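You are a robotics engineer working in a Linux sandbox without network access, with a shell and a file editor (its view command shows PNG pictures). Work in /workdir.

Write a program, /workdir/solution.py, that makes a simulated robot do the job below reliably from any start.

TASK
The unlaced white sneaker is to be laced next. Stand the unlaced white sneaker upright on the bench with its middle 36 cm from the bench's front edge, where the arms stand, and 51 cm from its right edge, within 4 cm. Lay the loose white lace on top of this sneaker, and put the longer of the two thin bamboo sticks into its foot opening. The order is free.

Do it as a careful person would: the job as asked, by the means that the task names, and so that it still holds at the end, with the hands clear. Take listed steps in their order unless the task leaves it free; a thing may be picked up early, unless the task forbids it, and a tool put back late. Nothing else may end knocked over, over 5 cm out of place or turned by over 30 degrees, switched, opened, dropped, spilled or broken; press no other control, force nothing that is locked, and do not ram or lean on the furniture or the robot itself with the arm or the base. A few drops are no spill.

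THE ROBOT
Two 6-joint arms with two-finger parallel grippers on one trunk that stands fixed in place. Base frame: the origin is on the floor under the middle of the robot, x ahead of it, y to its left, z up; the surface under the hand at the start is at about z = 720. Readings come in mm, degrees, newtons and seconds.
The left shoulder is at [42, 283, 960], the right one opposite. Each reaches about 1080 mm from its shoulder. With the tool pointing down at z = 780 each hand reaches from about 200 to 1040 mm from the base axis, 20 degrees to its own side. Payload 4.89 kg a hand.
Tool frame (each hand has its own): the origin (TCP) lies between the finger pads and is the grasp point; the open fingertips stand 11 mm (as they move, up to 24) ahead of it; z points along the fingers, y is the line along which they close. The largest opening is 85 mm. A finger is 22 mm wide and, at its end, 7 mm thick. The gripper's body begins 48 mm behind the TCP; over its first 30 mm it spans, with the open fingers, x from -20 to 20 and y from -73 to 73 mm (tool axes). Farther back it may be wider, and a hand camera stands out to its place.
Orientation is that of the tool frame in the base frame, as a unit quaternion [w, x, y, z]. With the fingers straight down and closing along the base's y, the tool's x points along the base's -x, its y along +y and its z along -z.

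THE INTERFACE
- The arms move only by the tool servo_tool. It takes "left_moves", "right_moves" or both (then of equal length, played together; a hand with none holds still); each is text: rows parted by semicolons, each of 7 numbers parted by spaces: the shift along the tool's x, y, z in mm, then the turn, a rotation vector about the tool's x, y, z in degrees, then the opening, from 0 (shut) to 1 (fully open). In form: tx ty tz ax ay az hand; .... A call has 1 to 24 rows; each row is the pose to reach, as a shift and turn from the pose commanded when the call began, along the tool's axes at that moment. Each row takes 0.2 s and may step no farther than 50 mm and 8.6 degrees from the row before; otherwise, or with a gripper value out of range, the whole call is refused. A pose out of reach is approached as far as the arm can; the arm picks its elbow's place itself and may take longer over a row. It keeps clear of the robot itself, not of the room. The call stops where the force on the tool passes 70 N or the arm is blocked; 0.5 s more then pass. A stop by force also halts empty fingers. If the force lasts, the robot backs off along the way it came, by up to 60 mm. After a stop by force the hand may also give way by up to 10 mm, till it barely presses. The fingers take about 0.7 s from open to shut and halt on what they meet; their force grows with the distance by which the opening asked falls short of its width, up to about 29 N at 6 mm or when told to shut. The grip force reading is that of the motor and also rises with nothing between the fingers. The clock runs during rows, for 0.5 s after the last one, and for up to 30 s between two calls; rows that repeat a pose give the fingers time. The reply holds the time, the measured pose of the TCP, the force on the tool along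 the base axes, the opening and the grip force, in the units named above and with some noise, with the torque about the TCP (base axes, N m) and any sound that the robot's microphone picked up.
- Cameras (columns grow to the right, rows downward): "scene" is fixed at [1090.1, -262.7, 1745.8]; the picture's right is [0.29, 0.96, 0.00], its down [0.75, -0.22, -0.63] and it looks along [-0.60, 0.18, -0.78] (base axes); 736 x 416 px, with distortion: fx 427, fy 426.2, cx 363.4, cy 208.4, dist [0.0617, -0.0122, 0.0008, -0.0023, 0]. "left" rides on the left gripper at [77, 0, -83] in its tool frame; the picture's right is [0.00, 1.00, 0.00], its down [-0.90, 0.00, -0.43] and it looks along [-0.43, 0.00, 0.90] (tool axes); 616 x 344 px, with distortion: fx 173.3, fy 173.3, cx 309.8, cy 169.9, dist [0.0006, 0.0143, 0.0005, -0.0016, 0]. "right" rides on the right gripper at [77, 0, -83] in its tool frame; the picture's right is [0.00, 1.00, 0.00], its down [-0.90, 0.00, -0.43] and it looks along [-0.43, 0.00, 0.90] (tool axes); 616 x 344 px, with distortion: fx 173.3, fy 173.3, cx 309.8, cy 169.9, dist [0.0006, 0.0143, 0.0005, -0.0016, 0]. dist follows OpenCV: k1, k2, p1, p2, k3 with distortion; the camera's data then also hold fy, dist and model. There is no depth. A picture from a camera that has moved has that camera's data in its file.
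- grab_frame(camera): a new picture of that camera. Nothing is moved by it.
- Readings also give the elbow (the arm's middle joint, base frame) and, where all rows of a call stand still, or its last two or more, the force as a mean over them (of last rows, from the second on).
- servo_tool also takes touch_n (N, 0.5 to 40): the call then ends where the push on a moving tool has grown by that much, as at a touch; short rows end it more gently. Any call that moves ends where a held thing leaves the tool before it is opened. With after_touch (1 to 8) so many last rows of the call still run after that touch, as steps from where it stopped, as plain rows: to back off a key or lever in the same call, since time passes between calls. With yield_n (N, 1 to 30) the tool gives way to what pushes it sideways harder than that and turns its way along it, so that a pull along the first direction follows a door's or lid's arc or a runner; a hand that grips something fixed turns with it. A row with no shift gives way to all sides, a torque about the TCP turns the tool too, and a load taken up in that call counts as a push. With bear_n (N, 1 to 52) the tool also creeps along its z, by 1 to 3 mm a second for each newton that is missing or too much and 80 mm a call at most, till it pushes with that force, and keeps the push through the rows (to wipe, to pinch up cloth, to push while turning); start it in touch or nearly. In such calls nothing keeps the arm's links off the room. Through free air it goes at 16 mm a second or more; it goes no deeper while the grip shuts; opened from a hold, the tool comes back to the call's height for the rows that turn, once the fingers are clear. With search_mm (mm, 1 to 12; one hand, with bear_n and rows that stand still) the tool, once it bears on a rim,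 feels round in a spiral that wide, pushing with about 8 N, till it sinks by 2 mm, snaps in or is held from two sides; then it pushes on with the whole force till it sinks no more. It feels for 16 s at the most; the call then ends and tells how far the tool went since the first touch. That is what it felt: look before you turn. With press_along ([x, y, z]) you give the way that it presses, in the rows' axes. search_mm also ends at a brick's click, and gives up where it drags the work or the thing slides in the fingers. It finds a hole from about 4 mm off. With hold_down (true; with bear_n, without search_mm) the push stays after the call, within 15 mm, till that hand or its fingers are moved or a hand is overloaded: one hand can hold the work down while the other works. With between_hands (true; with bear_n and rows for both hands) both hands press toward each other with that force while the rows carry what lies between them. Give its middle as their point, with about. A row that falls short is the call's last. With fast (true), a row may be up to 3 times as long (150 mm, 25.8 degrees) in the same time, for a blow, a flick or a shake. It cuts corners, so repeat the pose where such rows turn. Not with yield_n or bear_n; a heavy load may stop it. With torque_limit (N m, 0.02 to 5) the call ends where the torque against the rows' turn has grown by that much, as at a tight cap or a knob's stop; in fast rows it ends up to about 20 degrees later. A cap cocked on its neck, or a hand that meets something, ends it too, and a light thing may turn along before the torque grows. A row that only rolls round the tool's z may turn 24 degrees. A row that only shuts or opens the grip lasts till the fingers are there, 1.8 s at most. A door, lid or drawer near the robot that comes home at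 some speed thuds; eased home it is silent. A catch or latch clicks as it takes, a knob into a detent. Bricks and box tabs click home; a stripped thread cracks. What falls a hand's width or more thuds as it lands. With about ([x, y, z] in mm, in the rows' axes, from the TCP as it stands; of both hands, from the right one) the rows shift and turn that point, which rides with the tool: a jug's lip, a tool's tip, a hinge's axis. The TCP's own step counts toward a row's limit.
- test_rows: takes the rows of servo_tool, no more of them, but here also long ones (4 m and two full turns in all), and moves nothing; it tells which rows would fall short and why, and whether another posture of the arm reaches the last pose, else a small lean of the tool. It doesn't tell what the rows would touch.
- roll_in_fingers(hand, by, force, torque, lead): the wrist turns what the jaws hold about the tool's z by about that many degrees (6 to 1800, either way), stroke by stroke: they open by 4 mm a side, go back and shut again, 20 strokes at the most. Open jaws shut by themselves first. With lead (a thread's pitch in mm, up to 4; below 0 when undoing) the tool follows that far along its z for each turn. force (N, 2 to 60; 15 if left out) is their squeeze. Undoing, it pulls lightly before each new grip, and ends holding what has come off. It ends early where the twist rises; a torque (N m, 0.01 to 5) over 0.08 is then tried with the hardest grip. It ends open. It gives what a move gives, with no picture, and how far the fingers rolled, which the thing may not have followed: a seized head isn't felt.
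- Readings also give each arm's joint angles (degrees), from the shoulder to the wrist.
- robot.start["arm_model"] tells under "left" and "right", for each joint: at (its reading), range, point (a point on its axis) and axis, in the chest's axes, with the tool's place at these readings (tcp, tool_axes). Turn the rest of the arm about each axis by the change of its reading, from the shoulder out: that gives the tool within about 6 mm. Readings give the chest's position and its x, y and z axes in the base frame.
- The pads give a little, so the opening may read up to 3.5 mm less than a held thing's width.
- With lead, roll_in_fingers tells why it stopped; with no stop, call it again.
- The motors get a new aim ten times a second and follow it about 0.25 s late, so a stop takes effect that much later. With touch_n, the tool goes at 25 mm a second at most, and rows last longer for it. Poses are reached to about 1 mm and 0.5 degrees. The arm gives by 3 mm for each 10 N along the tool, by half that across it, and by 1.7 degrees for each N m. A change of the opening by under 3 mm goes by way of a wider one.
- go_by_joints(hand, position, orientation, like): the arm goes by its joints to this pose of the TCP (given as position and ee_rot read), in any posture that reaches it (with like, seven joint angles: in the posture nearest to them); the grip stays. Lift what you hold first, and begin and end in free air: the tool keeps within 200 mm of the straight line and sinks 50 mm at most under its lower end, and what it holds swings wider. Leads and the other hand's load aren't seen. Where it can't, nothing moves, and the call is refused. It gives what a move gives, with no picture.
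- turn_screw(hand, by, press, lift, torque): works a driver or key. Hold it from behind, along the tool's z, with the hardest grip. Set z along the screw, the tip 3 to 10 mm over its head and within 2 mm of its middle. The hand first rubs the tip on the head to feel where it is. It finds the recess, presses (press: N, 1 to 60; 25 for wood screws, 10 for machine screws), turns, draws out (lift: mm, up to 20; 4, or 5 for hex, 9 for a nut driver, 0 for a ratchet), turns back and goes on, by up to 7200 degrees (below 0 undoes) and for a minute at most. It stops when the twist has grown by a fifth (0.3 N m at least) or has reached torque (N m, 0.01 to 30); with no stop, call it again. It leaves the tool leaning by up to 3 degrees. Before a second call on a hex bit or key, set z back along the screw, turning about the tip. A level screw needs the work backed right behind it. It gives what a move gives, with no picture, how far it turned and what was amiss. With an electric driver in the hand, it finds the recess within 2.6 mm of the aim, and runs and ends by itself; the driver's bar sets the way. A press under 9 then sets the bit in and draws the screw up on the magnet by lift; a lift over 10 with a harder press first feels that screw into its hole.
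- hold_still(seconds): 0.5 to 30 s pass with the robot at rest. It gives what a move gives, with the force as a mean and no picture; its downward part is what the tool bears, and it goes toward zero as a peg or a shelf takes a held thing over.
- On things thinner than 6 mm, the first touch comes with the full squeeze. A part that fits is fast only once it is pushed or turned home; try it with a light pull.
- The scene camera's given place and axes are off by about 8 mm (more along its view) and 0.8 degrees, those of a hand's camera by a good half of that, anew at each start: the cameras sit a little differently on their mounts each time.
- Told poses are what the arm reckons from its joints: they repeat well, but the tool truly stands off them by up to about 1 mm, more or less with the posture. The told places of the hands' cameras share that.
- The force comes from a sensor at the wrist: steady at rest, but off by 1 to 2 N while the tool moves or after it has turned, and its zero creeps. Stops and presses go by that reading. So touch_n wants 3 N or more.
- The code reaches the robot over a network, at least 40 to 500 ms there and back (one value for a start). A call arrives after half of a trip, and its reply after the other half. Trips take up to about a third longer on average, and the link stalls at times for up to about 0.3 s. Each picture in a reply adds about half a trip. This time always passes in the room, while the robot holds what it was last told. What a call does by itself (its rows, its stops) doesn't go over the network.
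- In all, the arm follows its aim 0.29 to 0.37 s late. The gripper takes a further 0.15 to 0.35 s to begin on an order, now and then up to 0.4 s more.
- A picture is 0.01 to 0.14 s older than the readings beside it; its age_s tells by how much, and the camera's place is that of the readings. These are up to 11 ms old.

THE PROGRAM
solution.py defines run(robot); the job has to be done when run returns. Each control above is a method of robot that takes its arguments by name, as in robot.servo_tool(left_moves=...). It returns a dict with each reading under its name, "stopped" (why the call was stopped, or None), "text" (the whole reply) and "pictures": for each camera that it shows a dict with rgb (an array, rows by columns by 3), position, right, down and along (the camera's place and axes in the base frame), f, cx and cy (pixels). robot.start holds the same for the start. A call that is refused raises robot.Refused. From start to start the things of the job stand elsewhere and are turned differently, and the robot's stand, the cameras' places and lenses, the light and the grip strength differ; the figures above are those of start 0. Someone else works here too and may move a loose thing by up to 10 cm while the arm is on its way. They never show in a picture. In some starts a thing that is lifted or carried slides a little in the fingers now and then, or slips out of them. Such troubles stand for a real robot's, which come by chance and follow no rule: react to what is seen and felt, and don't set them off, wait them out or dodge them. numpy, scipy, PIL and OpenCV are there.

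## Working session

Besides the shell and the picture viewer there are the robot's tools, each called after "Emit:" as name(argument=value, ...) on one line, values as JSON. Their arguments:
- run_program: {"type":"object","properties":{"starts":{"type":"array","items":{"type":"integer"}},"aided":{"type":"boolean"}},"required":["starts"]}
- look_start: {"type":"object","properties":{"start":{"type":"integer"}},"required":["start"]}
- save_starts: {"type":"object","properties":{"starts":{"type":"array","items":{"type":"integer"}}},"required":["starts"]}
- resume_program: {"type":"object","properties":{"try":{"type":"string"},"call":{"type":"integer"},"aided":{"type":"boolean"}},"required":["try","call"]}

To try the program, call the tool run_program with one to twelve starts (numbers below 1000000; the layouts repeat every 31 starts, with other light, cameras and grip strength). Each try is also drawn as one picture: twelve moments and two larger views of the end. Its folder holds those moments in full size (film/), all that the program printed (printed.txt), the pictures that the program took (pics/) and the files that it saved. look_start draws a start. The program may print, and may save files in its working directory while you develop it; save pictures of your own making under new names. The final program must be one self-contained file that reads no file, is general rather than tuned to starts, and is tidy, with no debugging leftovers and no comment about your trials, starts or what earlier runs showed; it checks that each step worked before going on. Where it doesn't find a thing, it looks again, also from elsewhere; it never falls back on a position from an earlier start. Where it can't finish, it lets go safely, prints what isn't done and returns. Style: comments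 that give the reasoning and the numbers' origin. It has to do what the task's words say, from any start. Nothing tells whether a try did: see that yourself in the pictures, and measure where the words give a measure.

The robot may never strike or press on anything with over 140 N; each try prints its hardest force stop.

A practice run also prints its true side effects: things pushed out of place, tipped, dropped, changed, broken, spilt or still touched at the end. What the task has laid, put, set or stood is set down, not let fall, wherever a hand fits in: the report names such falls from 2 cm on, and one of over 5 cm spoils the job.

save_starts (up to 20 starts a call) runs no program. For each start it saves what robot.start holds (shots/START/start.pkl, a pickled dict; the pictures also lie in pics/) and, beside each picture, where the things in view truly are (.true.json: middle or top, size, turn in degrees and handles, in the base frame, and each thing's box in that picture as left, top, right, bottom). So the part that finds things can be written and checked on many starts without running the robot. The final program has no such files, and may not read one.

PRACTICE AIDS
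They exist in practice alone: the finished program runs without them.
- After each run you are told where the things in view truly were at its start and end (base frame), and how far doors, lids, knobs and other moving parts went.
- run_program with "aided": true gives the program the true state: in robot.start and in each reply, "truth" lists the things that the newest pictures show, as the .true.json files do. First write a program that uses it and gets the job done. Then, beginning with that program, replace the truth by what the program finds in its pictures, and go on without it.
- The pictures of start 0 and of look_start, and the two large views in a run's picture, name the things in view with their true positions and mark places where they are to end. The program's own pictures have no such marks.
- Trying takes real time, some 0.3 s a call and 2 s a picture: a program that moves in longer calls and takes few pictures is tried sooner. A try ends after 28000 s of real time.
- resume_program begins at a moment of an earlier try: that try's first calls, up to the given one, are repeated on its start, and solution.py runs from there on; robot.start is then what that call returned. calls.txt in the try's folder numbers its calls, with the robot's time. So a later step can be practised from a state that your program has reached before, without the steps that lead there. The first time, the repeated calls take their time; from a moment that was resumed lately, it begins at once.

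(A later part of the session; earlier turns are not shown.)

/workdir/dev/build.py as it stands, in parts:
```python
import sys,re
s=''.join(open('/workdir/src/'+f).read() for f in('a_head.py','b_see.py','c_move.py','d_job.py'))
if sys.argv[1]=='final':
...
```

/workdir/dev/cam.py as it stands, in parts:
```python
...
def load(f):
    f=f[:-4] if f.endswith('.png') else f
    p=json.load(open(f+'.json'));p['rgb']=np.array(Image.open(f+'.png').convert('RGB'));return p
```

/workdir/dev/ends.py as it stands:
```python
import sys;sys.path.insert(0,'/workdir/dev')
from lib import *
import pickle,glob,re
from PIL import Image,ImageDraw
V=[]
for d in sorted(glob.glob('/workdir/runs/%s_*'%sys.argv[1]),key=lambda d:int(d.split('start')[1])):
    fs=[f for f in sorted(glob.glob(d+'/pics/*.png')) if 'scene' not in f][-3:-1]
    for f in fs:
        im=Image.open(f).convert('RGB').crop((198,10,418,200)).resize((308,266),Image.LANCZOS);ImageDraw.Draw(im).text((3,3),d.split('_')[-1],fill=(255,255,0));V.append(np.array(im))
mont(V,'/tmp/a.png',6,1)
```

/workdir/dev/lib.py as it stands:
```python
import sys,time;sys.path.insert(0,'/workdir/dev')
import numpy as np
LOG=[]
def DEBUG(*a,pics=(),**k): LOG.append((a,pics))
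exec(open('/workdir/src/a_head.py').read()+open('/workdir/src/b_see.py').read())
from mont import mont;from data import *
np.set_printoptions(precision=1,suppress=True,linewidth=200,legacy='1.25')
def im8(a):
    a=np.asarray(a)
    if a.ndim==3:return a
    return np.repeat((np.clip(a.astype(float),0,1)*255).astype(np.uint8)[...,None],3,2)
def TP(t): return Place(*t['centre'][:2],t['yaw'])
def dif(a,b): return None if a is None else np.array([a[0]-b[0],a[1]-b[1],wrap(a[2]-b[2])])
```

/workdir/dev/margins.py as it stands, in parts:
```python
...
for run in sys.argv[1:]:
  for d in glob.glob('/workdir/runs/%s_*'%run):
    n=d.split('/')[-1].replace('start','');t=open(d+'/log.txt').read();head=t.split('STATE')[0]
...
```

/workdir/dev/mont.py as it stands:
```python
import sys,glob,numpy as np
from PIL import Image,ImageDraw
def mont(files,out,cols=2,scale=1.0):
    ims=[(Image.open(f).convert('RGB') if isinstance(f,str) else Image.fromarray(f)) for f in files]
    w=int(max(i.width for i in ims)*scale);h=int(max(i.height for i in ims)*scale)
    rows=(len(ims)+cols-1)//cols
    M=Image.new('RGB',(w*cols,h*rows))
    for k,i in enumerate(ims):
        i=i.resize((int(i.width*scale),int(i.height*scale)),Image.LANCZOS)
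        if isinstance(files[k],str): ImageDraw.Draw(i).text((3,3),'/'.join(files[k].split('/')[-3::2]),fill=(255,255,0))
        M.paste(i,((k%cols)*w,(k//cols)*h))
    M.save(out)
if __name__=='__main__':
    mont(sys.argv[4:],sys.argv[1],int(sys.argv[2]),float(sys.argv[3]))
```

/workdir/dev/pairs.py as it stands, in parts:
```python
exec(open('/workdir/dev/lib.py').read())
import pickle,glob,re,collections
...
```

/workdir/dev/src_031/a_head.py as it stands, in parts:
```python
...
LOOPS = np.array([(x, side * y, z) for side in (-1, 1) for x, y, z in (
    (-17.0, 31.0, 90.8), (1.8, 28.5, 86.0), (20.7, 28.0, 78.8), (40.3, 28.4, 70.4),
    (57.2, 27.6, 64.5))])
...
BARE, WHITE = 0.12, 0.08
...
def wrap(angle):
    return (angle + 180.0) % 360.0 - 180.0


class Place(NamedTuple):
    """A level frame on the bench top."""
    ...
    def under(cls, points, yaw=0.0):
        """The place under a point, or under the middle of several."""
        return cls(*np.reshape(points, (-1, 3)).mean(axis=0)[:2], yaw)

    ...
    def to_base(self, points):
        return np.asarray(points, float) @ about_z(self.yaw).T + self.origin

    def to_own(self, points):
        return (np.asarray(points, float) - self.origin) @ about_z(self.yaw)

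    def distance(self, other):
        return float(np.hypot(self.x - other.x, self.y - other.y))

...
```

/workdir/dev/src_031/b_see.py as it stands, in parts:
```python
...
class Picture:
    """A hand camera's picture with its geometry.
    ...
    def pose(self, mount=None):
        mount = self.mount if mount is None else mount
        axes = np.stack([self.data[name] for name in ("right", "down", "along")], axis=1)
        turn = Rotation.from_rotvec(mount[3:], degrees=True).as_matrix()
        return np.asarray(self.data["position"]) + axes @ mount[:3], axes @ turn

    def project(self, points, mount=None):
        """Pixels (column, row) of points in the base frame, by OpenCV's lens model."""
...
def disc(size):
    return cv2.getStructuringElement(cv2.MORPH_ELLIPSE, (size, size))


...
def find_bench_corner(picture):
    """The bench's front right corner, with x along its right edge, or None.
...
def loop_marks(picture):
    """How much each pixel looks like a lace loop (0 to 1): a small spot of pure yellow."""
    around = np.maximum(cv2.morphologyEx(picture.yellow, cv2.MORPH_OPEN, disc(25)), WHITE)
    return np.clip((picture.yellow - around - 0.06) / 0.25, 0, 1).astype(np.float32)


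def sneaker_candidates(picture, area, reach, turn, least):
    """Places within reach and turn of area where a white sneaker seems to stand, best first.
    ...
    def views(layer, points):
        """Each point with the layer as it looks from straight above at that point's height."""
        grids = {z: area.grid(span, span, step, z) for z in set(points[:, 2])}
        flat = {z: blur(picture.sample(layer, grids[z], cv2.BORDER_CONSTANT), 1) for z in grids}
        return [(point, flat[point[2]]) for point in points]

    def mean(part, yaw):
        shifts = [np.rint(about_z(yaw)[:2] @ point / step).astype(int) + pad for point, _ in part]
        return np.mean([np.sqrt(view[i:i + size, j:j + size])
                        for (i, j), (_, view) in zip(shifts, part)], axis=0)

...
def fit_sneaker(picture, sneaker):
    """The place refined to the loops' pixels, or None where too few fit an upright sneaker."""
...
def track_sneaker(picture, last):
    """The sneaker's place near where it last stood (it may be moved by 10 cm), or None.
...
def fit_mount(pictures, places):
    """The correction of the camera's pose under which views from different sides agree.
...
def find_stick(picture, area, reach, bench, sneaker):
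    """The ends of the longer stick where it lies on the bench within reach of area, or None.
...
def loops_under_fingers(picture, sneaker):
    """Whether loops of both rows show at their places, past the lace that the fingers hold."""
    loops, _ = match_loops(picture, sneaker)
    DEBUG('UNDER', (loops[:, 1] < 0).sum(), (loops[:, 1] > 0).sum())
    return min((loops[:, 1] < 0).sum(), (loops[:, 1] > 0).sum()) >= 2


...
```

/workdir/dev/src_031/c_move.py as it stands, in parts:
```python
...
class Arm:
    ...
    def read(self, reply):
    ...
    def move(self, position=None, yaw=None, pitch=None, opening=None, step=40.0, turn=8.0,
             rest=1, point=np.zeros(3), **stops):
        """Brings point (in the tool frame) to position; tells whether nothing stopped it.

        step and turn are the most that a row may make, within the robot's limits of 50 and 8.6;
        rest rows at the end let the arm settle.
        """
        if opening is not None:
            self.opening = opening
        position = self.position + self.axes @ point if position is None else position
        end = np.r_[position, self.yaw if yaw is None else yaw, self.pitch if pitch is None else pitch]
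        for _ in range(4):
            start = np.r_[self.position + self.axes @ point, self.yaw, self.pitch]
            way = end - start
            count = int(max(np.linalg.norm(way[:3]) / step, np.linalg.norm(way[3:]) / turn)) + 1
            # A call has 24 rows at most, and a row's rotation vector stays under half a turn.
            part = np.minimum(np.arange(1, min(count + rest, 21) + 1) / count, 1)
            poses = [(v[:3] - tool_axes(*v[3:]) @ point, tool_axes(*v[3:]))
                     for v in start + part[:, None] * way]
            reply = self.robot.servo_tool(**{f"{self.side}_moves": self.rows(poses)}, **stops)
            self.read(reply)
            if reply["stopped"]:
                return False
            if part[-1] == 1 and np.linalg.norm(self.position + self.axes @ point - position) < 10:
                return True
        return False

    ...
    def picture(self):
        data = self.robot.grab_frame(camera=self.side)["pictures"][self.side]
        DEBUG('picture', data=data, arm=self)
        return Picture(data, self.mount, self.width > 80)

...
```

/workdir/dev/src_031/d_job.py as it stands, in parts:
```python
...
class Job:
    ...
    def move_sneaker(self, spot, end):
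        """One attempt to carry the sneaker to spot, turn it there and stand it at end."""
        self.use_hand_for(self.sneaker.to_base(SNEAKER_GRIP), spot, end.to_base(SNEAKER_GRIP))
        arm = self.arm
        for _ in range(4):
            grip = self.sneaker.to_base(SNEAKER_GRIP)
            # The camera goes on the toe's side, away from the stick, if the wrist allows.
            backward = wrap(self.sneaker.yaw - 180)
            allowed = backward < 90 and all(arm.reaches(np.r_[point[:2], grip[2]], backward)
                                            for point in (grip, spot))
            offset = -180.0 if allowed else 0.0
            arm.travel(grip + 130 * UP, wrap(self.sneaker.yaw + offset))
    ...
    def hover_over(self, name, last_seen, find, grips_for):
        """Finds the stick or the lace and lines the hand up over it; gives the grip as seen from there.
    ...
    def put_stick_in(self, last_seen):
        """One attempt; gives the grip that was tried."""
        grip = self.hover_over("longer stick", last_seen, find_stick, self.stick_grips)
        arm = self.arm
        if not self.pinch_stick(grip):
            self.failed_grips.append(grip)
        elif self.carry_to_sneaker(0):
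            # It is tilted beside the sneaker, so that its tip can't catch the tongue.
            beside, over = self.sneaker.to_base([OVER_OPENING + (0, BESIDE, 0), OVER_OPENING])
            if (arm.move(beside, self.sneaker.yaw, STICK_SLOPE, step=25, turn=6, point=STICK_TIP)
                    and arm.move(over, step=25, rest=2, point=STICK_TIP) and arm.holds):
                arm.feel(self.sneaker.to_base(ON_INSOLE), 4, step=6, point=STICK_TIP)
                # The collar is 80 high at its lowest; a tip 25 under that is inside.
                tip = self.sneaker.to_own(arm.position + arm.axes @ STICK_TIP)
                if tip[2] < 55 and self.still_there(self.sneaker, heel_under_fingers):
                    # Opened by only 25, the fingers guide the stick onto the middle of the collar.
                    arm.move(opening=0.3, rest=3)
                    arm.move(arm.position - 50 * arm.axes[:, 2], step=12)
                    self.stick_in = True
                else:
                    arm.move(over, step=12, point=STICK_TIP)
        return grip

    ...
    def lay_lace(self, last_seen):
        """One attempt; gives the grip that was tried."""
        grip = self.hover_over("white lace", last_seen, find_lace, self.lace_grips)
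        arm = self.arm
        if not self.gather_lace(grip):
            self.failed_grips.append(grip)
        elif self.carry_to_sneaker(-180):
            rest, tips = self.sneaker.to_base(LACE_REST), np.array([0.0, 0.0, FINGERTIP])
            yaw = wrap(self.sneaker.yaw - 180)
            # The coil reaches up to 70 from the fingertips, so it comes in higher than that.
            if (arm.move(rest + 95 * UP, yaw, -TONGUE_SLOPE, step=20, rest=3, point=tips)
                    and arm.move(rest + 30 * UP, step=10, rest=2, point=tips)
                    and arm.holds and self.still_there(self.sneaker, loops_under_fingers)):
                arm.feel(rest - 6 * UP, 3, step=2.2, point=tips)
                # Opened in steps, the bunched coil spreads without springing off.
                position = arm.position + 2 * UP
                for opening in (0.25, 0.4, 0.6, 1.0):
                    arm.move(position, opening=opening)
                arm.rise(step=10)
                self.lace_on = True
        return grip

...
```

```bash
cd /workdir && python3 dev/ends.py 031; ls runs/031_start23 runs/031_start23/pics | head -30; cat runs/031_start23/pics/$(ls runs/031_start23/pics | grep json | tail -1); grep -v -E "^[0-9]+ [0-9.]+ s (servo_tool|grab_frame|test_rows)$" runs/031_*/calls.txt | cut -c1-170 | sed 's/runs.031_//; s/.calls.txt//' | head -90
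```

```text
runs/031_start23:
calls.txt
film
film.png
pics
printed.txt
solution.py

runs/031_start23/pics:
000_left.json
000_left.png
000_right.json
000_right.png
000_scene.json
000_scene.png
004_right.json
004_right.png
006_right.json
006_right.png
009_right.json
009_right.png
015_left.json
015_left.png
017_left.json
017_left.png
020_left.json
020_left.png
024_left.json
024_left.png
032_left.json
{"position": [439.4, -70.3, 1114.5], "right": [-0.002, 1.0, 0.0053], "down": [0.7598, -0.002, 0.6502], "along": [0.6502, 0.0054, -0.7598], "f": 173.3, "cx": 309.8, "cy": 169.9, "fy": 173.3, "dist": [0.0006, 0.0143, 0.0005, -0.0016, 0], "model": "radial", "age_s": 0.037}
```

View /tmp/a.png

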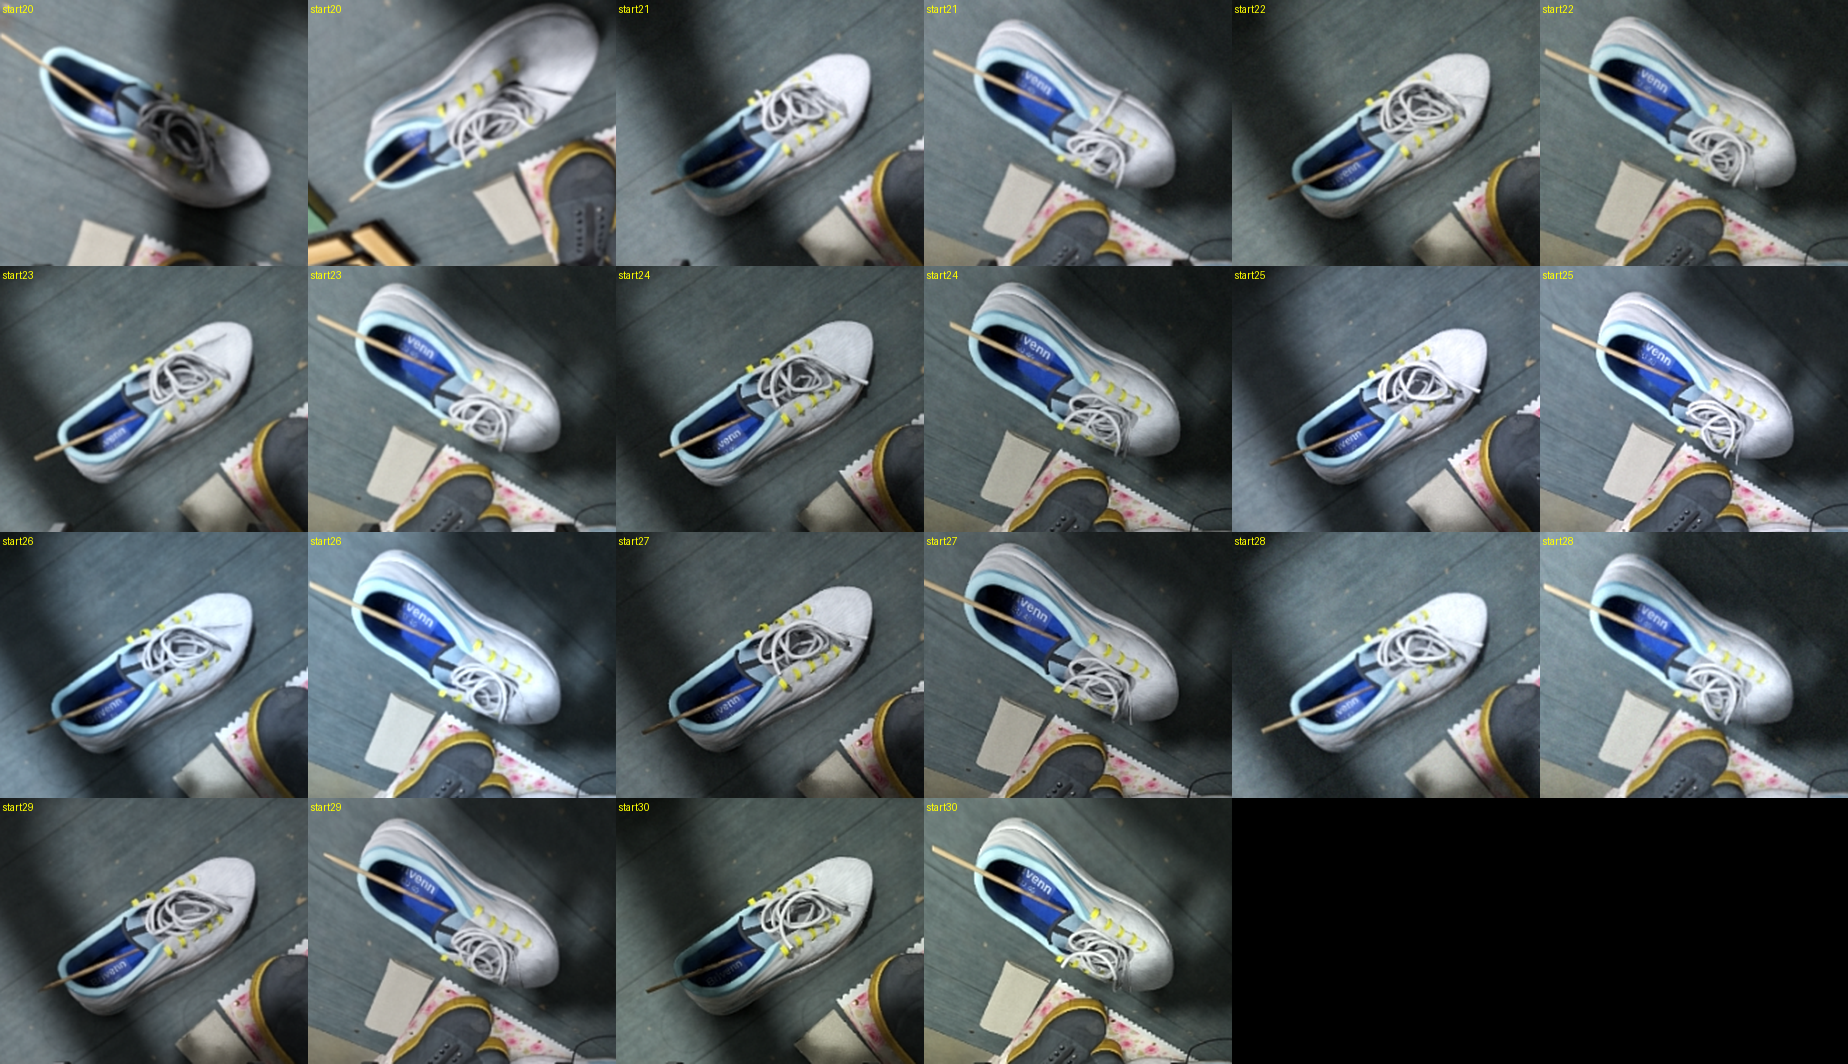

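```bash
cd /workdir && cat > dev/story.py <<'E'
"""Reconstructs from a run's pictures where the sneaker and the stick were over time."""
exec(open('/workdir/dev/lib.py').read())
import glob,json
from PIL import Image
for d in sorted(glob.glob('/workdir/runs/%s_*'%sys.argv[1]),key=lambda d:int(d.split('start')[1])):
    fs=[f for f in sorted(glob.glob(d+'/pics/*.png')) if '/000_' not in f];P=[]
    for f in fs:
        j=json.load(open(f[:-3]+'json'));j['rgb']=np.array(Image.open(f).convert('RGB'));P.append(Picture(j,np.zeros(6),False))
    B=find_bench_corner(P[1]);S=None;o=[];K=None
    for f,p in list(zip(fs,P))[2:]:
        z=p.data['position'][2]-720;n=f.split('/')[-1][:5].replace('_','').lstrip('0')
        kind='plan' if z>520 else 'search' if z>470 else 'far' if z>385 else 'above' if z>340 else 'insp' if z>310 else 'beside' if z>283 else 'hovS' if z>265 else 'hov' if 215<z else 'z%d'%z
        now=None
        if z>265:
            if S is not None:now=track_sneaker(p,S)
            if now is None and z>310:
                c=[c for c in sneaker_candidates(p,Place.under(B.to_base([200,620,0])),400,180,.35) if c.distance(Place.under(B.to_base([516,875,0])))>60];now=c[0] if c else None
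        s=n+':'+kind
        if now is not None:
            if S is None or now.distance(S)>18 or abs(wrap(now.yaw-S.yaw))>8:s+=' S(%d,%d,%d)'%now
            S=now
        if kind in('search','far','above','plan'):
            k=find_stick(p,Place.under(B.to_base([260,620,0])),380,B,S)
            if k is not None and(K is None or np.linalg.norm(k.mean(0)-K)>25):K=k.mean(0);s+=' K(%d,%d)'%tuple(K[:2])
        if kind!='insp' or ' ' in s:o.append(s)
    print(d.split('start')[1],' '.join(o),flush=True)
E
python3 dev/story.py 031
```

```text
20 9r:search S(384,65,92) K(607,160) 16r:plan 21r:hovS 37r:insp S(561,-72,92) 42r:search 56l:above 61l:hov 74l:beside 82l:hov 100r:search 103r:above 107r:hov 112r:z107 125r:beside 128r:z184 148r:far
21 9r:search S(335,135,-84) K(512,69) 16r:plan 27l:hovS 48r:insp S(476,-176,92) 53r:search 55r:above 60r:hov 72r:beside 78r:hov 89r:search 91r:above 98r:hov 106r:z126 119r:beside 122r:z185 140r:far
22 11r:search S(255,66,92) K(563,123) 18r:plan 23r:hovS 33r:insp S(321,85,81) 38r:plan 43r:hovS 60r:insp S(531,-107,92) 65r:search 67r:above S(527,-135,90) 72r:hov 83r:beside S(526,-116,90) 90r:hov 101r:search 103r:above 107r:hov 112r:z107 125r:beside 129r:z185 144r:far
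23 9r:search S(310,268,88) K(612,171) 20l:plan 24l:hovS 32l:insp S(299,182,88) 37l:plan 42l:hovS 64r:insp S(484,-25,100) 74r:plan 78r:hovS 93r:insp S(580,-67,90) 98r:search 103l:above S(577,-91,90) 108l:hov 123r:insp S(579,-72,90) 127r:far 133l:above 137l:hov 148l:beside 154l:hov 166r:search 168r:above 173r:hov 177r:z107 189r:beside 193r:z185 207r:far
24 10r:search S(368,148,44) K(616,172) 17r:plan 20r:hovS 22r:hovS 24r:hovS 27r:hovS 36r:insp S(354,199,51) 41r:plan 44r:hovS 61r:insp S(575,-67,92) 66r:search 80l:above 85l:hov 96l:beside 98l:beside S(572,-49,91) 105l:hov 113r:insp S(573,-67,90) 118r:search 120r:above 125r:hov 129r:z107 142r:beside 146r:z185 161r:far
25 10r:search S(380,95,-48) K(570,120) 17r:plan 20r:hovS 39r:plan 41r:hovS 54r:insp S(393,-25,-42) 59r:plan 61r:hovS 78r:insp S(548,-114,92) 83r:search 85r:above 90r:hov 101r:beside 107r:hov 118r:search 120r:above 125r:hov 129r:z106 142r:beside 146r:z185 160r:far
26 9r:search S(275,143,-84) K(575,126) 19l:plan 22l:hovS 29l:insp S(239,70,-84) 34l:far 42l:plan 44l:hovS 65r:insp S(539,-115,88) 75r:search 77r:above 82r:hov 93r:beside 99r:hov 110r:far 117r:search 119r:above S(537,-98,88) 123r:hov 128r:z107 140r:beside S(538,-117,90) 144r:z186 159r:far
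27 10r:search S(399,47,132) K(612,113) 17r:plan 22r:hovS 39r:insp S(570,-111,92) 44r:search 46r:above 51r:hov 63r:beside 70r:hov 81r:search 84r:above 88r:hov 93r:z107 106r:beside 110r:z185 126r:far
28 9r:search S(339,217,0) K(521,175) 19l:plan 22l:hovS 42r:insp S(492,-64,88) 52r:search 54r:above 59r:hov 71r:beside 77r:hov 87r:search 90r:above 94r:hov 99r:z107 112r:beside 116r:z184 131r:far
29 9r:search S(338,33,4) K(616,126) 16r:plan 19r:hovS 36r:insp S(581,-110,88) 41r:search 43r:above 48r:hov 66r:far 68r:above 73r:hov 84r:beside 94r:far K(484,-288) 96r:above 101r:hov 113r:beside 122r:hov 132r:search 134r:above 139r:hov 144r:z107 156r:beside 160r:z184 174r:far
30 9r:search S(291,26,52) K(566,73) 16r:plan 19r:hovS 28r:insp S(352,10,48) 33r:plan 36r:hovS 52r:insp S(531,-165,88) 57r:search 59r:above 64r:hov 76r:beside 83r:hov 94r:search 96r:above 100r:hov 105r:z108 118r:beside 122r:z185 137r:far
```

```bash
cd /workdir && python3 dev/mont.py /tmp/a.png 3 1 runs/031_start24/pics/{020,022,024,027,036,038}_right.png runs/031_start25/pics/{020,041,061}_right.png; for s in 22 23 24 25 26 29 30; do echo "== $s"; awk '{printf "%s%s(%.1f) ", $1, substr($4,1,1)=="s"?"":toupper(substr($4,1,1)), $2-t; t=$2}' runs/031_start$s/calls.txt | cut -d' ' -f10-$([ $s = 23 ] && echo 112 || ([ $s = 29 ] && echo 80 || echo 50)); done
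```

```text
== 22
10G(0.4) 11(3.9) 12G(0.4) 13(3.3) 14G(0.5) 15T(1.0) 16T(0.4) 17(3.8) 18G(0.5) 19(2.3) 20(4.5) 21(2.3) 22(1.8) 23(2.4) 24(3.1) 25G(0.5) 26(3.9) 27G(0.5) 28(3.3) 29G(0.5) 30T(1.0) 31T(0.4) 32(4.1) 33G(0.4) 34(2.4) 35(4.4) 36(2.8) 37(2.3) 38(2.7) 39(1.7) 40(2.8) 41(4.0) 42(2.3) 43(2.4) 44(3.0) 45G(0.5) 46(3.9) 47G(0.5) 48(3.1) 49G(0.5) 50(3.7)
== 23
10(2.6) 11G(0.1) 12(3.4) 13G(0.1) 14(3.5) 15G(0.2) 16T(0.5) 17T(0.1) 18(3.6) 19G(0.1) 20(1.9) 21(3.9) 22(1.0) 23(1.9) 24(2.8) 25G(0.1) 26(3.4) 27G(0.2) 28(3.5) 29G(0.1) 30T(0.5) 31T(0.1) 32(3.7) 33G(0.2) 34(1.9) 35(4.1) 36(2.6) 37(1.9) 38(2.9) 39(1.2) 40(2.6) 41(1.8) 42(2.8) 43(1.5) 44(2.8) 45(2.3) 46(4.8) 47(3.7) 48(2.5) 49G(0.2) 50(3.4) 51G(0.1) 52(1.9) 53G(0.2) 54(3.4) 55G(0.1) 56(3.1) 57G(0.1) 58T(0.6) 59T(0.2) 60(3.3) 61G(0.1) 62(1.9) 63(4.1) 64(2.6) 65(1.9) 66(1.6) 67(1.1) 68(1.5) 69(3.6) 70(1.5) 71(2.2) 72(2.7) 73G(0.1) 74(3.5) 75G(0.1) 76(2.7) 77G(0.1) 78(5.1) 79(3.7) 80(1.7) 81G(0.2) 82T(0.4) 83(2.9) 84(1.3) 85G(0.2) 86T(0.3) 87(1.9) 88(5.4) 89(2.3) 90(1.3) 91(1.9) 92(2.8) 93(2.1) 94(3.8) 95(3.7) 96(2.1) 97G(0.2) 98(3.4) 99G(0.1) 100(3.2) 101G(0.2) 102(1.8) 103(5.0) 104(3.7) 105(1.7) 106G(0.2) 107T(0.3) 108(3.0) 109(1.3) 110G(0.1) 111T(0.3) 112(1.4)
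== 24
10G(0.3) 11(3.6) 12G(0.3) 13(3.2) 14G(0.3) 15(3.4) 16G(0.3) 17(1.7) 18G(0.3) 19(1.7) 20G(0.3) 21(1.7) 22G(0.3) 23(2.1) 24(4.3) 25(2.1) 26(1.7) 27(2.3) 28(1.9) 29G(0.3) 30(3.6) 31G(0.3) 32(3.2) 33G(0.3) 34(3.6) 35G(0.3) 36(2.1) 37(4.3) 38(2.1) 39(2.1) 40(2.7) 41(2.3) 42(3.0) 43(3.7) 44(2.2) 45(2.3) 46(2.8) 47G(0.3) 48(3.7) 49G(0.5) 50(3.7)
== 25
10G(0.5) 11(3.9) 12G(0.5) 13(3.4) 14G(0.6) 15(3.8) 16G(0.5) 17(2.4) 18(4.5) 19(3.0) 20(2.7) 21(3.1) 22(2.0) 23(1.9) 24(2.3) 25(2.5) 26G(0.5) 27(4.0) 28G(0.5) 29(3.4) 30G(0.5) 31(3.9) 32G(0.4) 33(2.5) 34(4.5) 35(2.9) 36(2.3) 37(3.2) 38(1.9) 39(2.1) 40(2.5) 41G(0.5) 42(3.9) 43G(0.5) 44(3.0) 45G(0.5) 46(3.5) 47G(0.5) 48(2.4) 49(4.5) 50(2.9)
== 26
10(2.2) 11G(0.2) 12(3.5) 13G(0.2) 14(3.1) 15G(0.2) 16(3.8) 17G(0.2) 18(2.0) 19(2.4) 20(1.2) 21(1.8) 22(2.8) 23G(0.2) 24(3.5) 25G(0.2) 26(2.4) 27G(0.2) 28(2.4) 29G(0.2) 30(3.1) 31G(0.2) 32(3.2) 33G(0.2) 34(3.9) 35G(0.2) 36(2.0) 37(4.2) 38(2.0) 39(2.0) 40(2.9) 41(5.0) 42(1.2) 43(2.9) 44(3.8) 45(2.0) 46(2.7) 47(5.0) 48(3.4) 49(2.3) 50G(0.1)
== 29
10(3.5) 11G(0.1) 12(2.9) 13G(0.1) 14(3.5) 15G(0.2) 16(2.0) 17(4.2) 18(2.3) 19(2.0) 20(2.5) 21(3.2) 22(2.7) 23(3.7) 24(2.0) 25(2.3) 26(2.8) 27G(0.2) 28(3.5) 29G(0.2) 30(3.6) 31G(0.2) 32(3.4) 33G(0.1) 34T(0.4) 35(3.1) 36(1.5) 37G(0.1) 38T(0.4) 39(2.2) 40(5.5) 41(2.3) 42(1.5) 43(2.0) 44(2.3) 45(1.9) 46(2.4) 47G(0.2) 48(3.5) 49G(0.2) 50(3.2) 51G(0.1) 52(2.2) 53G(0.2) 54T(0.4) 55(3.1) 56(1.5) 57G(0.1) 58T(0.3) 59(2.3) 60(5.6) 61(2.5) 62(1.4) 63(2.4) 64(3.5) 65(2.8) 66G(0.2) 67(3.8) 68(2.1) 69(3.2) 70G(0.2) 71(3.6) 72G(0.1) 73(2.8) 74G(0.2) 75(2.4) 76G(0.1) 77T(0.4) 78(3.7) 79(1.4) 80G(0.2)
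== 30
10(3.3) 11G(0.1) 12(2.8) 13G(0.1) 14(3.1) 15G(0.1) 16(1.8) 17(4.0) 18(1.9) 19(1.5) 20(2.1) 21(1.9) 22G(0.2) 23(3.3) 24G(0.1) 25(2.8) 26G(0.1) 27(3.1) 28G(0.0) 29(1.8) 30(4.1) 31(2.3) 32(1.9) 33(2.0) 34(2.1) 35(2.5) 36(3.5) 37(1.4) 38(2.1) 39(2.7) 40G(0.0) 41(3.4) 42G(0.1) 43(3.4) 44G(0.1) 45(3.0) 46G(0.1) 47T(0.3) 48(2.9) 49(1.2) 50G(0.1)Traceback (most recent call last):
  File "/workdir/dev/mont.py", line 14, in <module>
    mont(sys.argv[4:],sys.argv[1],int(sys.argv[2]),float(sys.argv[3]))
    ~~~~^^^^^^^^^^^^^^^^^^^^^^^^^^^^^^^^^^^^^^^^^^^^^^^^^^^^^^^^^^^^^^
  File "/workdir/dev/mont.py", line 4, in mont
    ims=[(Image.open(f).convert('RGB') if isinstance(f,str) else Image.fromarray(f)) for f in files]
          ~~~~~~~~~~^^^
    fp = builtins.open(filename, "rb")
FileNotFoundError: [Errno 2] No such file or directory: 'runs/031_start24/pics/038_right.png'
```

View /tmp/a.png

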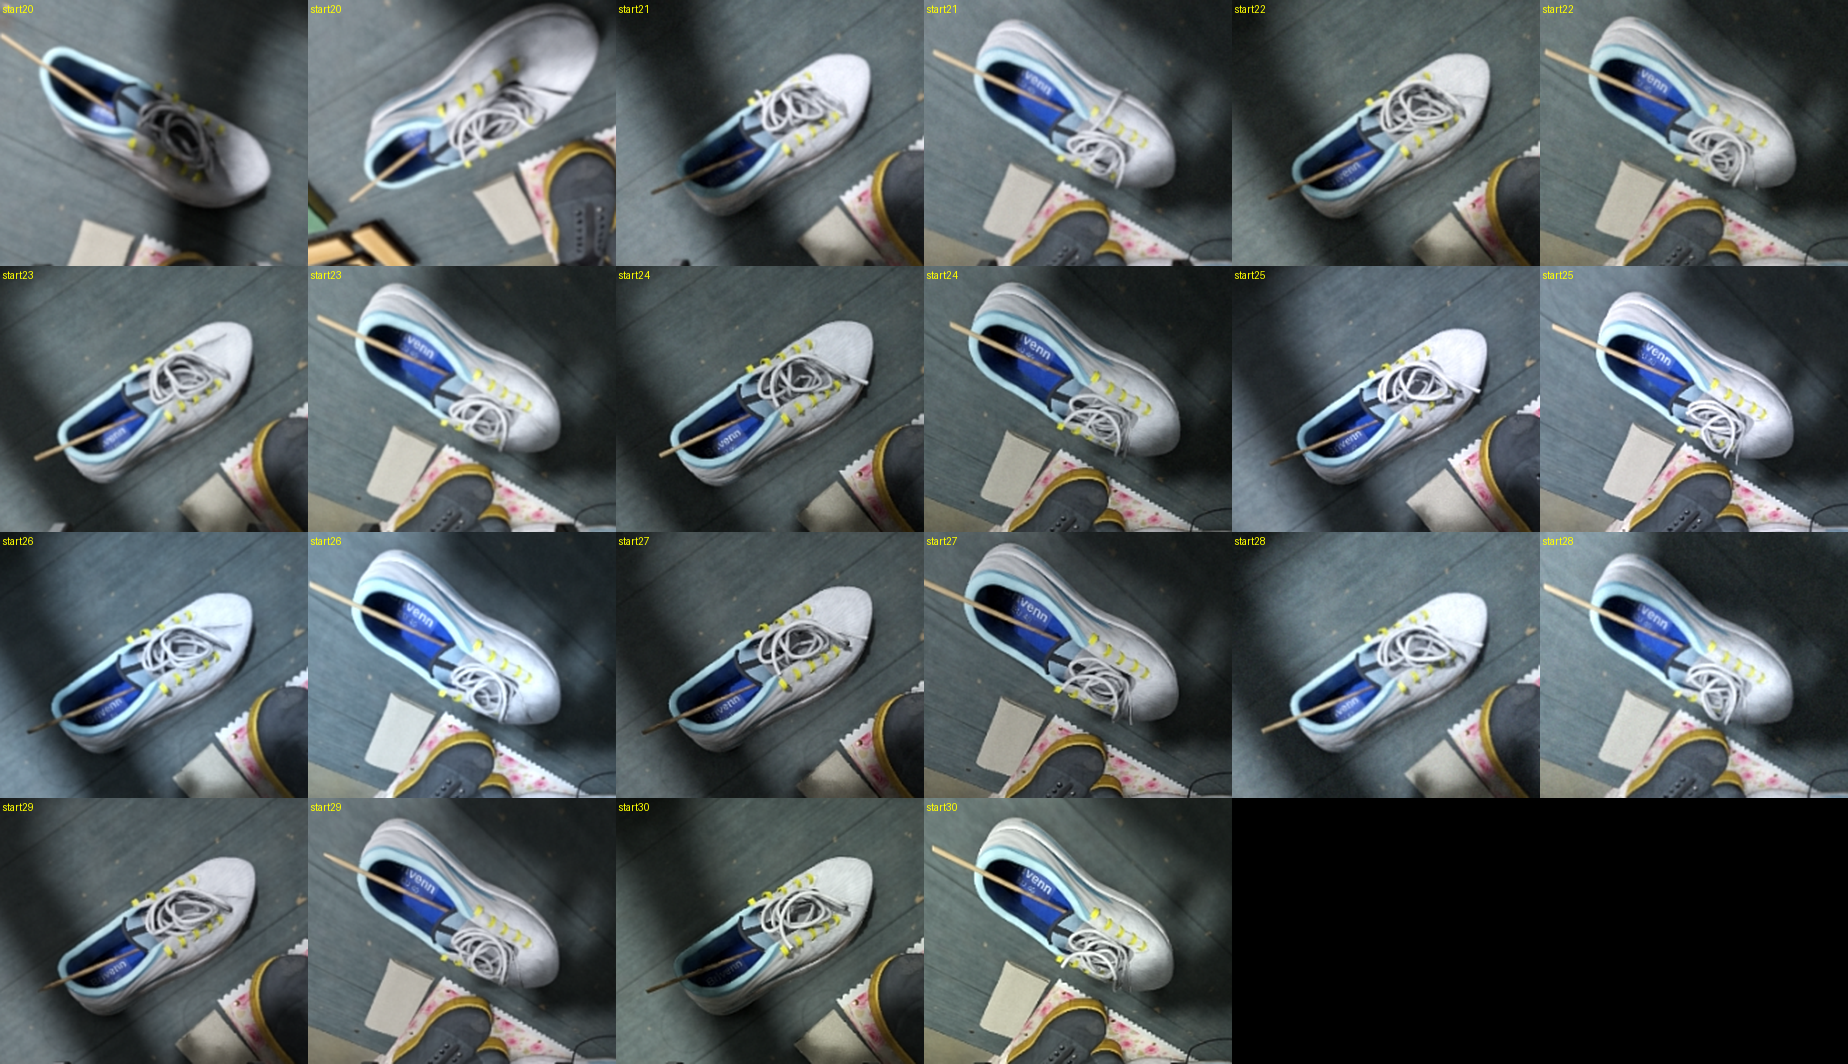

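```bash
cd /workdir && cat > /tmp/t.py <<'E'
exec(open('/workdir/dev/lib.py').read())
import glob,json
from PIL import Image
d='runs/031_start24'
fs=[f for f in sorted(glob.glob(d+'/pics/*.png')) if '/000_' not in f];P=[]
for f in fs:
    j=json.load(open(f[:-3]+'json'));j['rgb']=np.array(Image.open(f).convert('RGB'));P.append(Picture(j,np.zeros(6),True))
S=Place(371,146,46)
pl=[track_sneaker(p,S) for p in P[3:5]];m=fit_mount(P[3:5],pl);print(pl,m)
for f,p in list(zip(fs,P))[3:14]:
    p.mount=m;LOG.clear();S=track_sneaker(p,S) or S;print(f[-13:],np.array(S),[(l[0][0],np.array(l[0][1]),l[0][2:]) for l in LOG])
mont([P[i].data['rgb'][:,130:490] for i in(6,7,8,9,10,11,12,13)],'/tmp/a.png',4,1.2)
E
python3 /tmp/t.py
```

```text
[Place(x=370.78236397518435, y=146.76232579043318, yaw=46.364150345829444), Place(x=369.7839253028178, y=144.83673962208815, yaw=47.00823084315755)] [-0.1  0.   1.6 -0.2 -0.2 -0. ]
012_right.png [371.4 144.9  46.3] [('cand', array([371., 146.,  46.]), (0.8380118,)), ('loops', array(10), ())]
015_right.png [371.4 144.6  47.3] [('cand', array([371.4, 144.9,  46.3]), (0.82948995,)), ('loops', array(7), ())]
017_right.png [370.8 146.   46.4] [('cand', array([371.4, 144.6,  47.3]), (0.82731885,)), ('loops', array(6), ())]
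020_right.png [370.8 146.   46.4] [('cand', array([372.9, 148.2,  46.4]), (0.7975132,))]
022_right.png [370.8 146.   46.4] [('cand', array([372.9, 148.2,  46.4]), (0.8265384,))]
024_right.png [370.8 146.   46.4] [('cand', array([372.9, 148.2,  46.4]), (0.8187307,))]
027_right.png [375.1 149.1  48.7] [('cand', array([372.9, 148.2,  46.4]), (0.8434131,)), ('loops', array(5), ())]
036_right.png [355.9 199.2  51.5] [('cand', array([356.8, 201. ,  48.7]), (0.8179338,)), ('loops', array(7), ())]
039_right.png [356.8 200.2  49.4] [('cand', array([355.9, 199.2,  47.5]), (0.81201273,)), ('loops', array(10), ())]
041_right.png [361.3 204.4  49.2] [('cand', array([358.8, 202.5,  49.4]), (0.8112075,)), ('loops', array(6), ())]
044_right.png [358.9 201.4  49.1] [('cand', array([359.3, 202.1,  49.2]), (0.8496153,)), ('loops', array(5), ())]
```

View /tmp/a.png

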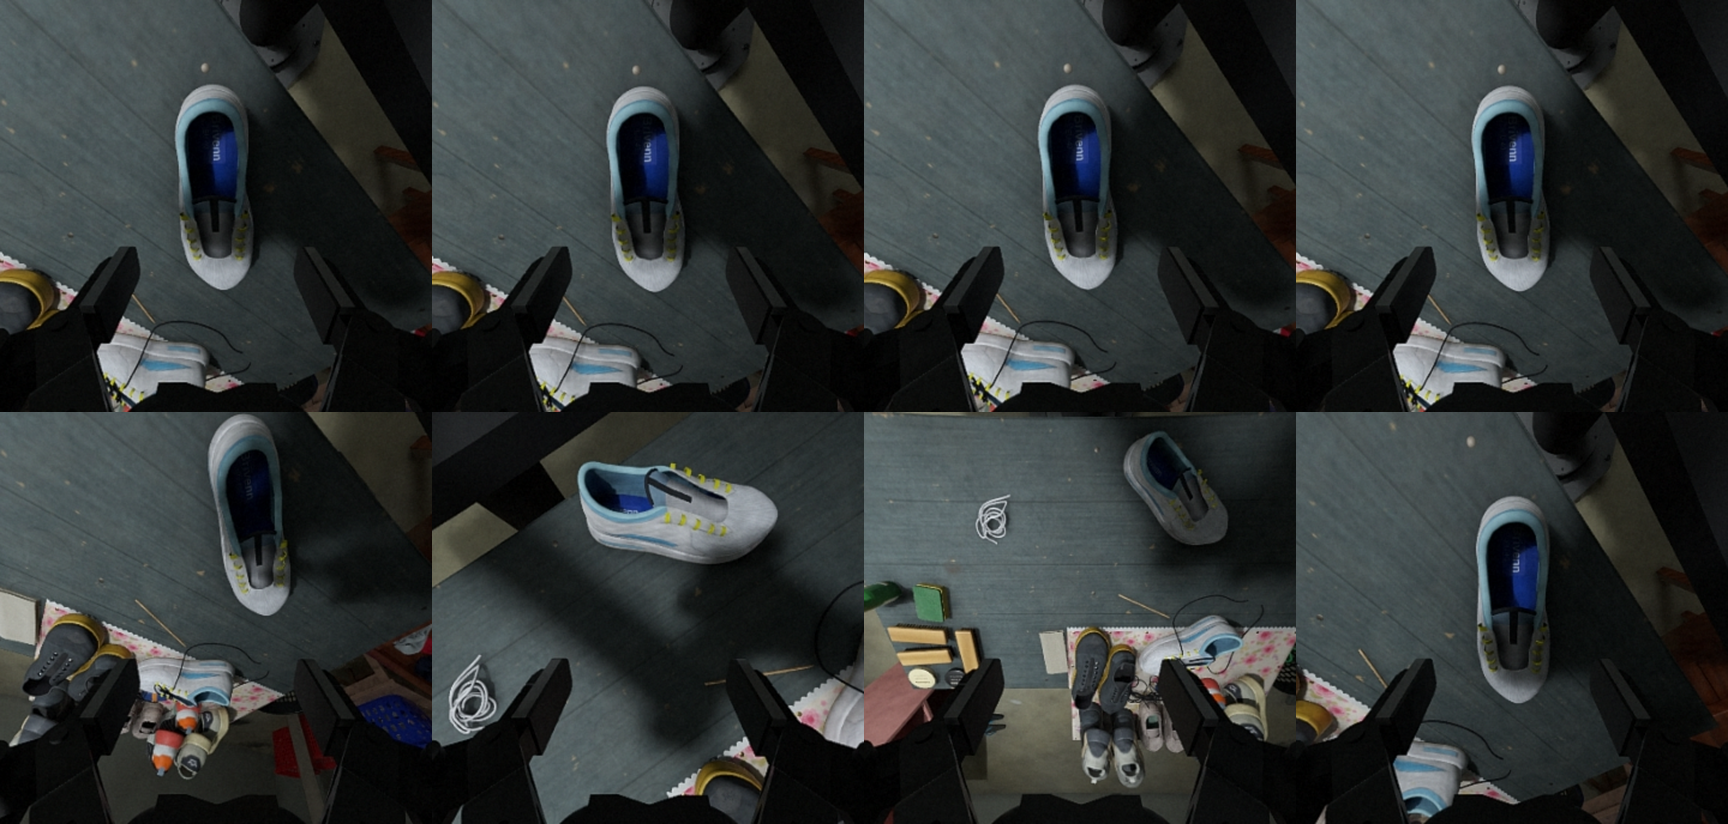

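```bash
cd /workdir && cat > /tmp/t.py <<'E'
exec(open('/workdir/dev/lib.py').read())
import glob,json,pickle,collections,re
from PIL import Image
old=match_loops
def variant(frac,size):
    def match_loops(picture, sneaker):
        marks = loop_marks(picture)
        labels, count = ndimage.label((marks > 0.3)&(picture.yellow-WHITE>frac*cv2.dilate(picture.yellow-WHITE,disc(size))))
        if count == 0:
            return LOOPS[:0], np.zeros((0, 2))
        spots = np.array(ndimage.center_of_mass(marks, labels, range(1, count + 1)))[:, ::-1]
        points = sneaker.to_base(LOOPS)
        position, axes = picture.pose()
        off, nearest = cKDTree(spots).query(picture.project(points))
        near = off * ((points - position) @ axes[:, 2]) / picture.data["f"] < 6.0
        return LOOPS[near], spots[nearest[near]]
    return match_loops
VAR={'old':old,'.6/7':variant(.6,7),'.7/7':variant(.7,7),'.8/5':variant(.8,5)}
C=[]
for d in sorted(glob.glob('runs/02[5-9]_*')):
    V=pickle.load(open(d+'/views.pkl','rb'));L=open(d+'/log.txt').read().split('\n');S=None
    for l in L:
        if l.startswith('STATE'):S=eval(l[6:].split(') [')[0]+')')
        if l.startswith('  PIC'):k=int(l.split()[1])
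        if l.startswith('TRACK'):
            T=eval(l[6:]);p=Picture(*V[k]);c=S.to_own(p.pose()[0])
            if T is not None and T.distance(S)>15:continue
            kind='plan' if c[2]>520 else 'far' if c[2]>380 else 'beside' if c[1]>80 else 'heel' if c[0]<-80 else 'toe'
            C.append((kind,d,p,S))
for n in('020','022','024','027'):
    f='runs/031_start24/pics/%s_right.png'%n;j=json.load(open(f[:-3]+'json'));j['rgb']=np.array(Image.open(f).convert('RGB'))
    C.append(('heel24',n,Picture(j,np.array([-.1,0,1.6,-.2,-.2,0]),True),Place(371,146,46.3)))
for name,f in VAR.items():
    match_loops=f;R=collections.defaultdict(list)
    for kind,d,p,S in C:
        LOG.clear();T=fit_sneaker(p,Place(S.x+1.5,S.y-1.5,S.yaw+1))
        R[kind].append((0,0,0) if T is None else (LOG[-1][0][1],T.distance(S),abs(wrap(T.yaw-S.yaw))))
    for k,v in R.items():
        v=np.array(v);print(name,k,len(v),'loops',np.bincount(v[:,0].astype(int),minlength=11),'err',np.percentile(v[:,1],[50,90,100]),'yaw',np.percentile(v[:,2],[50,90,100]))
E
timeout 570 python3 /tmp/t.py
```

```text
old plan 76 loops [ 7  0  0  0  2  4  6  2 15  5 35] err [1.5 2.7 3.9] yaw [0.3 0.8 2.3]
old heel 16 loops [1 0 0 0 1 1 0 1 3 4 5] err [2.5 3.2 5.7] yaw [0.6 1.1 2.3]
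old beside 100 loops [ 0  0  0  0  1  0  0  0  1  0 98] err [1.2 2.3 3.9] yaw [0.2 0.4 0.5]
old far 51 loops [ 0  0  0  0  0  0  0  0 18 17 16] err [0.6 1.4 2. ] yaw [0.2 0.5 0.6]
old toe 61 loops [ 0  0  0  0  0  0  0  1 14  0 46] err [0.9 1.7 4.7] yaw [0.4 0.9 1.9]
old heel24 4 loops [3 0 0 0 0 1 0 0 0 0 0] err [0.  1.1 1.6] yaw [0.  0.8 1.1]
.6/7 plan 76 loops [ 4  0  0  0  0  0  0  1  2  3 66] err [1.5 3.1 3.9] yaw [0.2 0.5 1.5]
.6/7 heel 16 loops [ 0  0  0  0  0  0  0  0  0  0 16] err [2.5 3.  3. ] yaw [0.4 0.9 1.1]
.6/7 beside 100 loops [  0   0   0   0   0   0   0   0   0   0 100] err [1.2 2.1 3.9] yaw [0.2 0.5 1. ]
.6/7 far 51 loops [ 0  0  0  0  0  0  0  0 18 17 16] err [0.6 1.4 1.8] yaw [0.1 0.5 0.8]
.6/7 toe 61 loops [ 0  0  0  0  0  0  0  0  0  0 61] err [0.9 1.6 4.6] yaw [0.4 0.7 2. ]
.6/7 heel24 4 loops [0 0 0 0 0 0 0 0 0 0 4] err [2.8 2.9 2.9] yaw [0.1 0.2 0.2]
.7/7 plan 76 loops [ 5  0  0  0  0  0  0  0  2  3 66] err [1.5 2.9 3.8] yaw [0.2 0.7 1.6]
.7/7 heel 16 loops [ 0  0  0  0  0  0  0  0  0  0 16] err [2.6 3.  3.1] yaw [0.4 0.9 0.9]
.7/7 beside 100 loops [  0   0   0   0   0   0   0   0   0   0 100] err [1.1 2.3 3.9] yaw [0.4 0.7 0.9]
.7/7 far 51 loops [ 0  0  0  0  0  0  0  0 19 16 16] err [0.7 1.4 1.9] yaw [0.2 0.6 0.8]
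.7/7 toe 61 loops [ 0  0  0  0  0  0  0  0  0  0 61] err [0.9 1.6 4.6] yaw [0.4 0.7 1.8]
.7/7 heel24 4 loops [0 0 0 0 0 0 0 0 0 0 4] err [3.  3.1 3.1] yaw [0.2 0.2 0.2]
.8/5 plan 76 loops [ 5  0  0  0  0  0  0  0  0  1 70] err [1.6 2.9 3.8] yaw [0.2 0.7 1.3]
.8/5 heel 16 loops [ 0  0  0  0  0  0  0  0  0  0 16] err [2.5 3.1 3.1] yaw [0.4 0.9 1. ]
.8/5 beside 100 loops [  0   0   0   0   0   0   0   0   0   0 100] err [1.2 2.4 3.7] yaw [0.4 0.8 1. ]
.8/5 far 51 loops [ 0  0  0  0  0  0  0  0 18 17 16] err [0.7 1.3 1.8] yaw [0.3 0.5 0.8]
.8/5 toe 61 loops [ 0  0  0  0  0  0  0  0  0  0 61] err [1.  1.6 4.6] yaw [0.4 0.8 1.8]
.8/5 heel24 4 loops [0 0 0 0 0 0 0 0 0 0 4] err [3.  3.1 3.1] yaw [0.2 0.3 0.3]
```

```bash
cd /workdir && cat > /tmp/e.py <<'E'
def sub(f,a,b):
    p='/workdir/src/'+f;s=open(p).read();assert s.count(a)==1,(f,a,s.count(a));open(p,'w').write(s.replace(a,b))
sub('b_see.py','''    marks = loop_marks(picture)
    labels, count = ndimage.label(marks > 0.3)
''','''    marks, yellow = loop_marks(picture), picture.yellow - WHITE
    # Seen along a row the loops blur into each other, so only their cores count.
    labels, count = ndimage.label((marks > 0.3) & (yellow > 0.6 * cv2.dilate(yellow, disc(7))))
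''')
E
python3 /tmp/e.py; cat > /tmp/t.py <<'E'
exec(open('/workdir/dev/lib.py').read())
import glob,json,pickle,collections,re
from multiprocessing import Pool
def one(d):
    V=pickle.load(open(d+'/views.pkl','rb'));L=open(d+'/log.txt').read().split('\n');S=None;M=[];U=[];F=[]
    for l in L:
        if l.startswith('  PIC'):k=int(l.split()[1])
        if l.startswith('TRACK'):S=eval(l[6:]) or S
        if l.startswith('UNDER'):
            loops_under_fingers(Picture(*V[k]),S);U.append(LOG[-1][0][1:])
        if l.startswith('MEASURE'):
            old=eval(l[8:]);ps=[Picture(*V[k-1]),Picture(*V[k])];new=[]
            if None in old:continue
            for p,o in zip(ps,old):
                T=fit_sneaker(p,Place(o.x+1.5,o.y+1.5,o.yaw-1.5));new.append(T)
                M.append((0,0,0) if T is None else (LOG[-1][0][1],T.distance(o),abs(wrap(T.yaw-o.yaw))))
        if l.startswith('mount'):
            m=re.match(r'mount \[(.*?)\] (\S+)',l);o=np.array(m[1].split(),float);fit_mount(ps,new);n=LOG[-1][0]
            F.append((np.linalg.norm(n[1][:2]-o[:2]),np.linalg.norm(n[1][3:6]-o[3:6]),float(m[2]),n[2]))
    return M,U,F
R=Pool(2).map(one,sorted(glob.glob('runs/02[5-9]_*')))
M,U,F=(np.array(sum((r[i] for r in R),[])) for i in range(3))
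np.set_printoptions(precision=2)
print(len(M),np.bincount(M[:,0].astype(int)),np.percentile(M[:,1:],[50,90,99,100],axis=0).T);print(U.T);print(np.percentile(F,[50,90,100],axis=0).T)
E
timeout 570 python3 /tmp/t.py
```

```text
536 [  0   0   0   0   0   0   0   0  14  29 493] [[0.19 0.32 1.48 3.72]
 [0.07 0.21 1.59 3.35]]
[[5 5 5 5 5 5 5 5 5 5 5 5]
 [5 5 5 5 5 5 5 5 5 5 5 5]]
[[0.21 0.66 1.15]
 [1.02 1.74 4.18]
 [0.49 0.76 0.98]
 [0.47 0.59 0.73]]
```

```bash
cd /workdir && grep -h "left the tool" runs/029_*/log.txt | head -2; cat > /tmp/e.py <<'E'
def sub(f,a,b):
    p='/workdir/src/'+f;s=open(p).read();assert s.count(a)==1,(f,a,s.count(a));open(p,'w').write(s.replace(a,b))
sub('c_move.py','''            if reply["stopped"]:
                return False
''','''            if reply["stopped"]:
                if "left the tool" in reply["stopped"]:
                    print("It slipped out of the fingers.")
                return False
''')
sub('d_job.py','''stand it at end."""
''','''stand it at end."""
        print("Moving the sneaker.")
''')
sub('d_job.py','''        grip = self.hover_over("longer stick"''','''        print("Putting the stick in.")
        grip = self.hover_over("longer stick"''')
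sub('d_job.py','''        grip = self.hover_over("white lace"''','''        print("Laying the lace.")
        grip = self.hover_over("white lace"''')
E
python3 /tmp/e.py && python3 dev/build.py dev && timeout 300 python3 dev/mock.py 1
```

```text
  l t54.2 [275.6  80.8 824.2] y-132 p0 w66.4 F[-0.5  0.7  0.6] stopped in row 10 (left hand): the held thing left the tool; the commanded pose is now the measured one
  l t88.0 [317.7 -26.7 823. ] y-116 p0 w65.9 F[-0.3  0.5 -0.2] stopped in row 7 (left hand): the held thing left the tool; the commanded pose is now the measured one
1207 lines
Moving the sneaker.
Putting the stick in.
Laying the lace.
Done: the sneaker stands at its place, with the stick in it and the lace on top.
rounds 4
```

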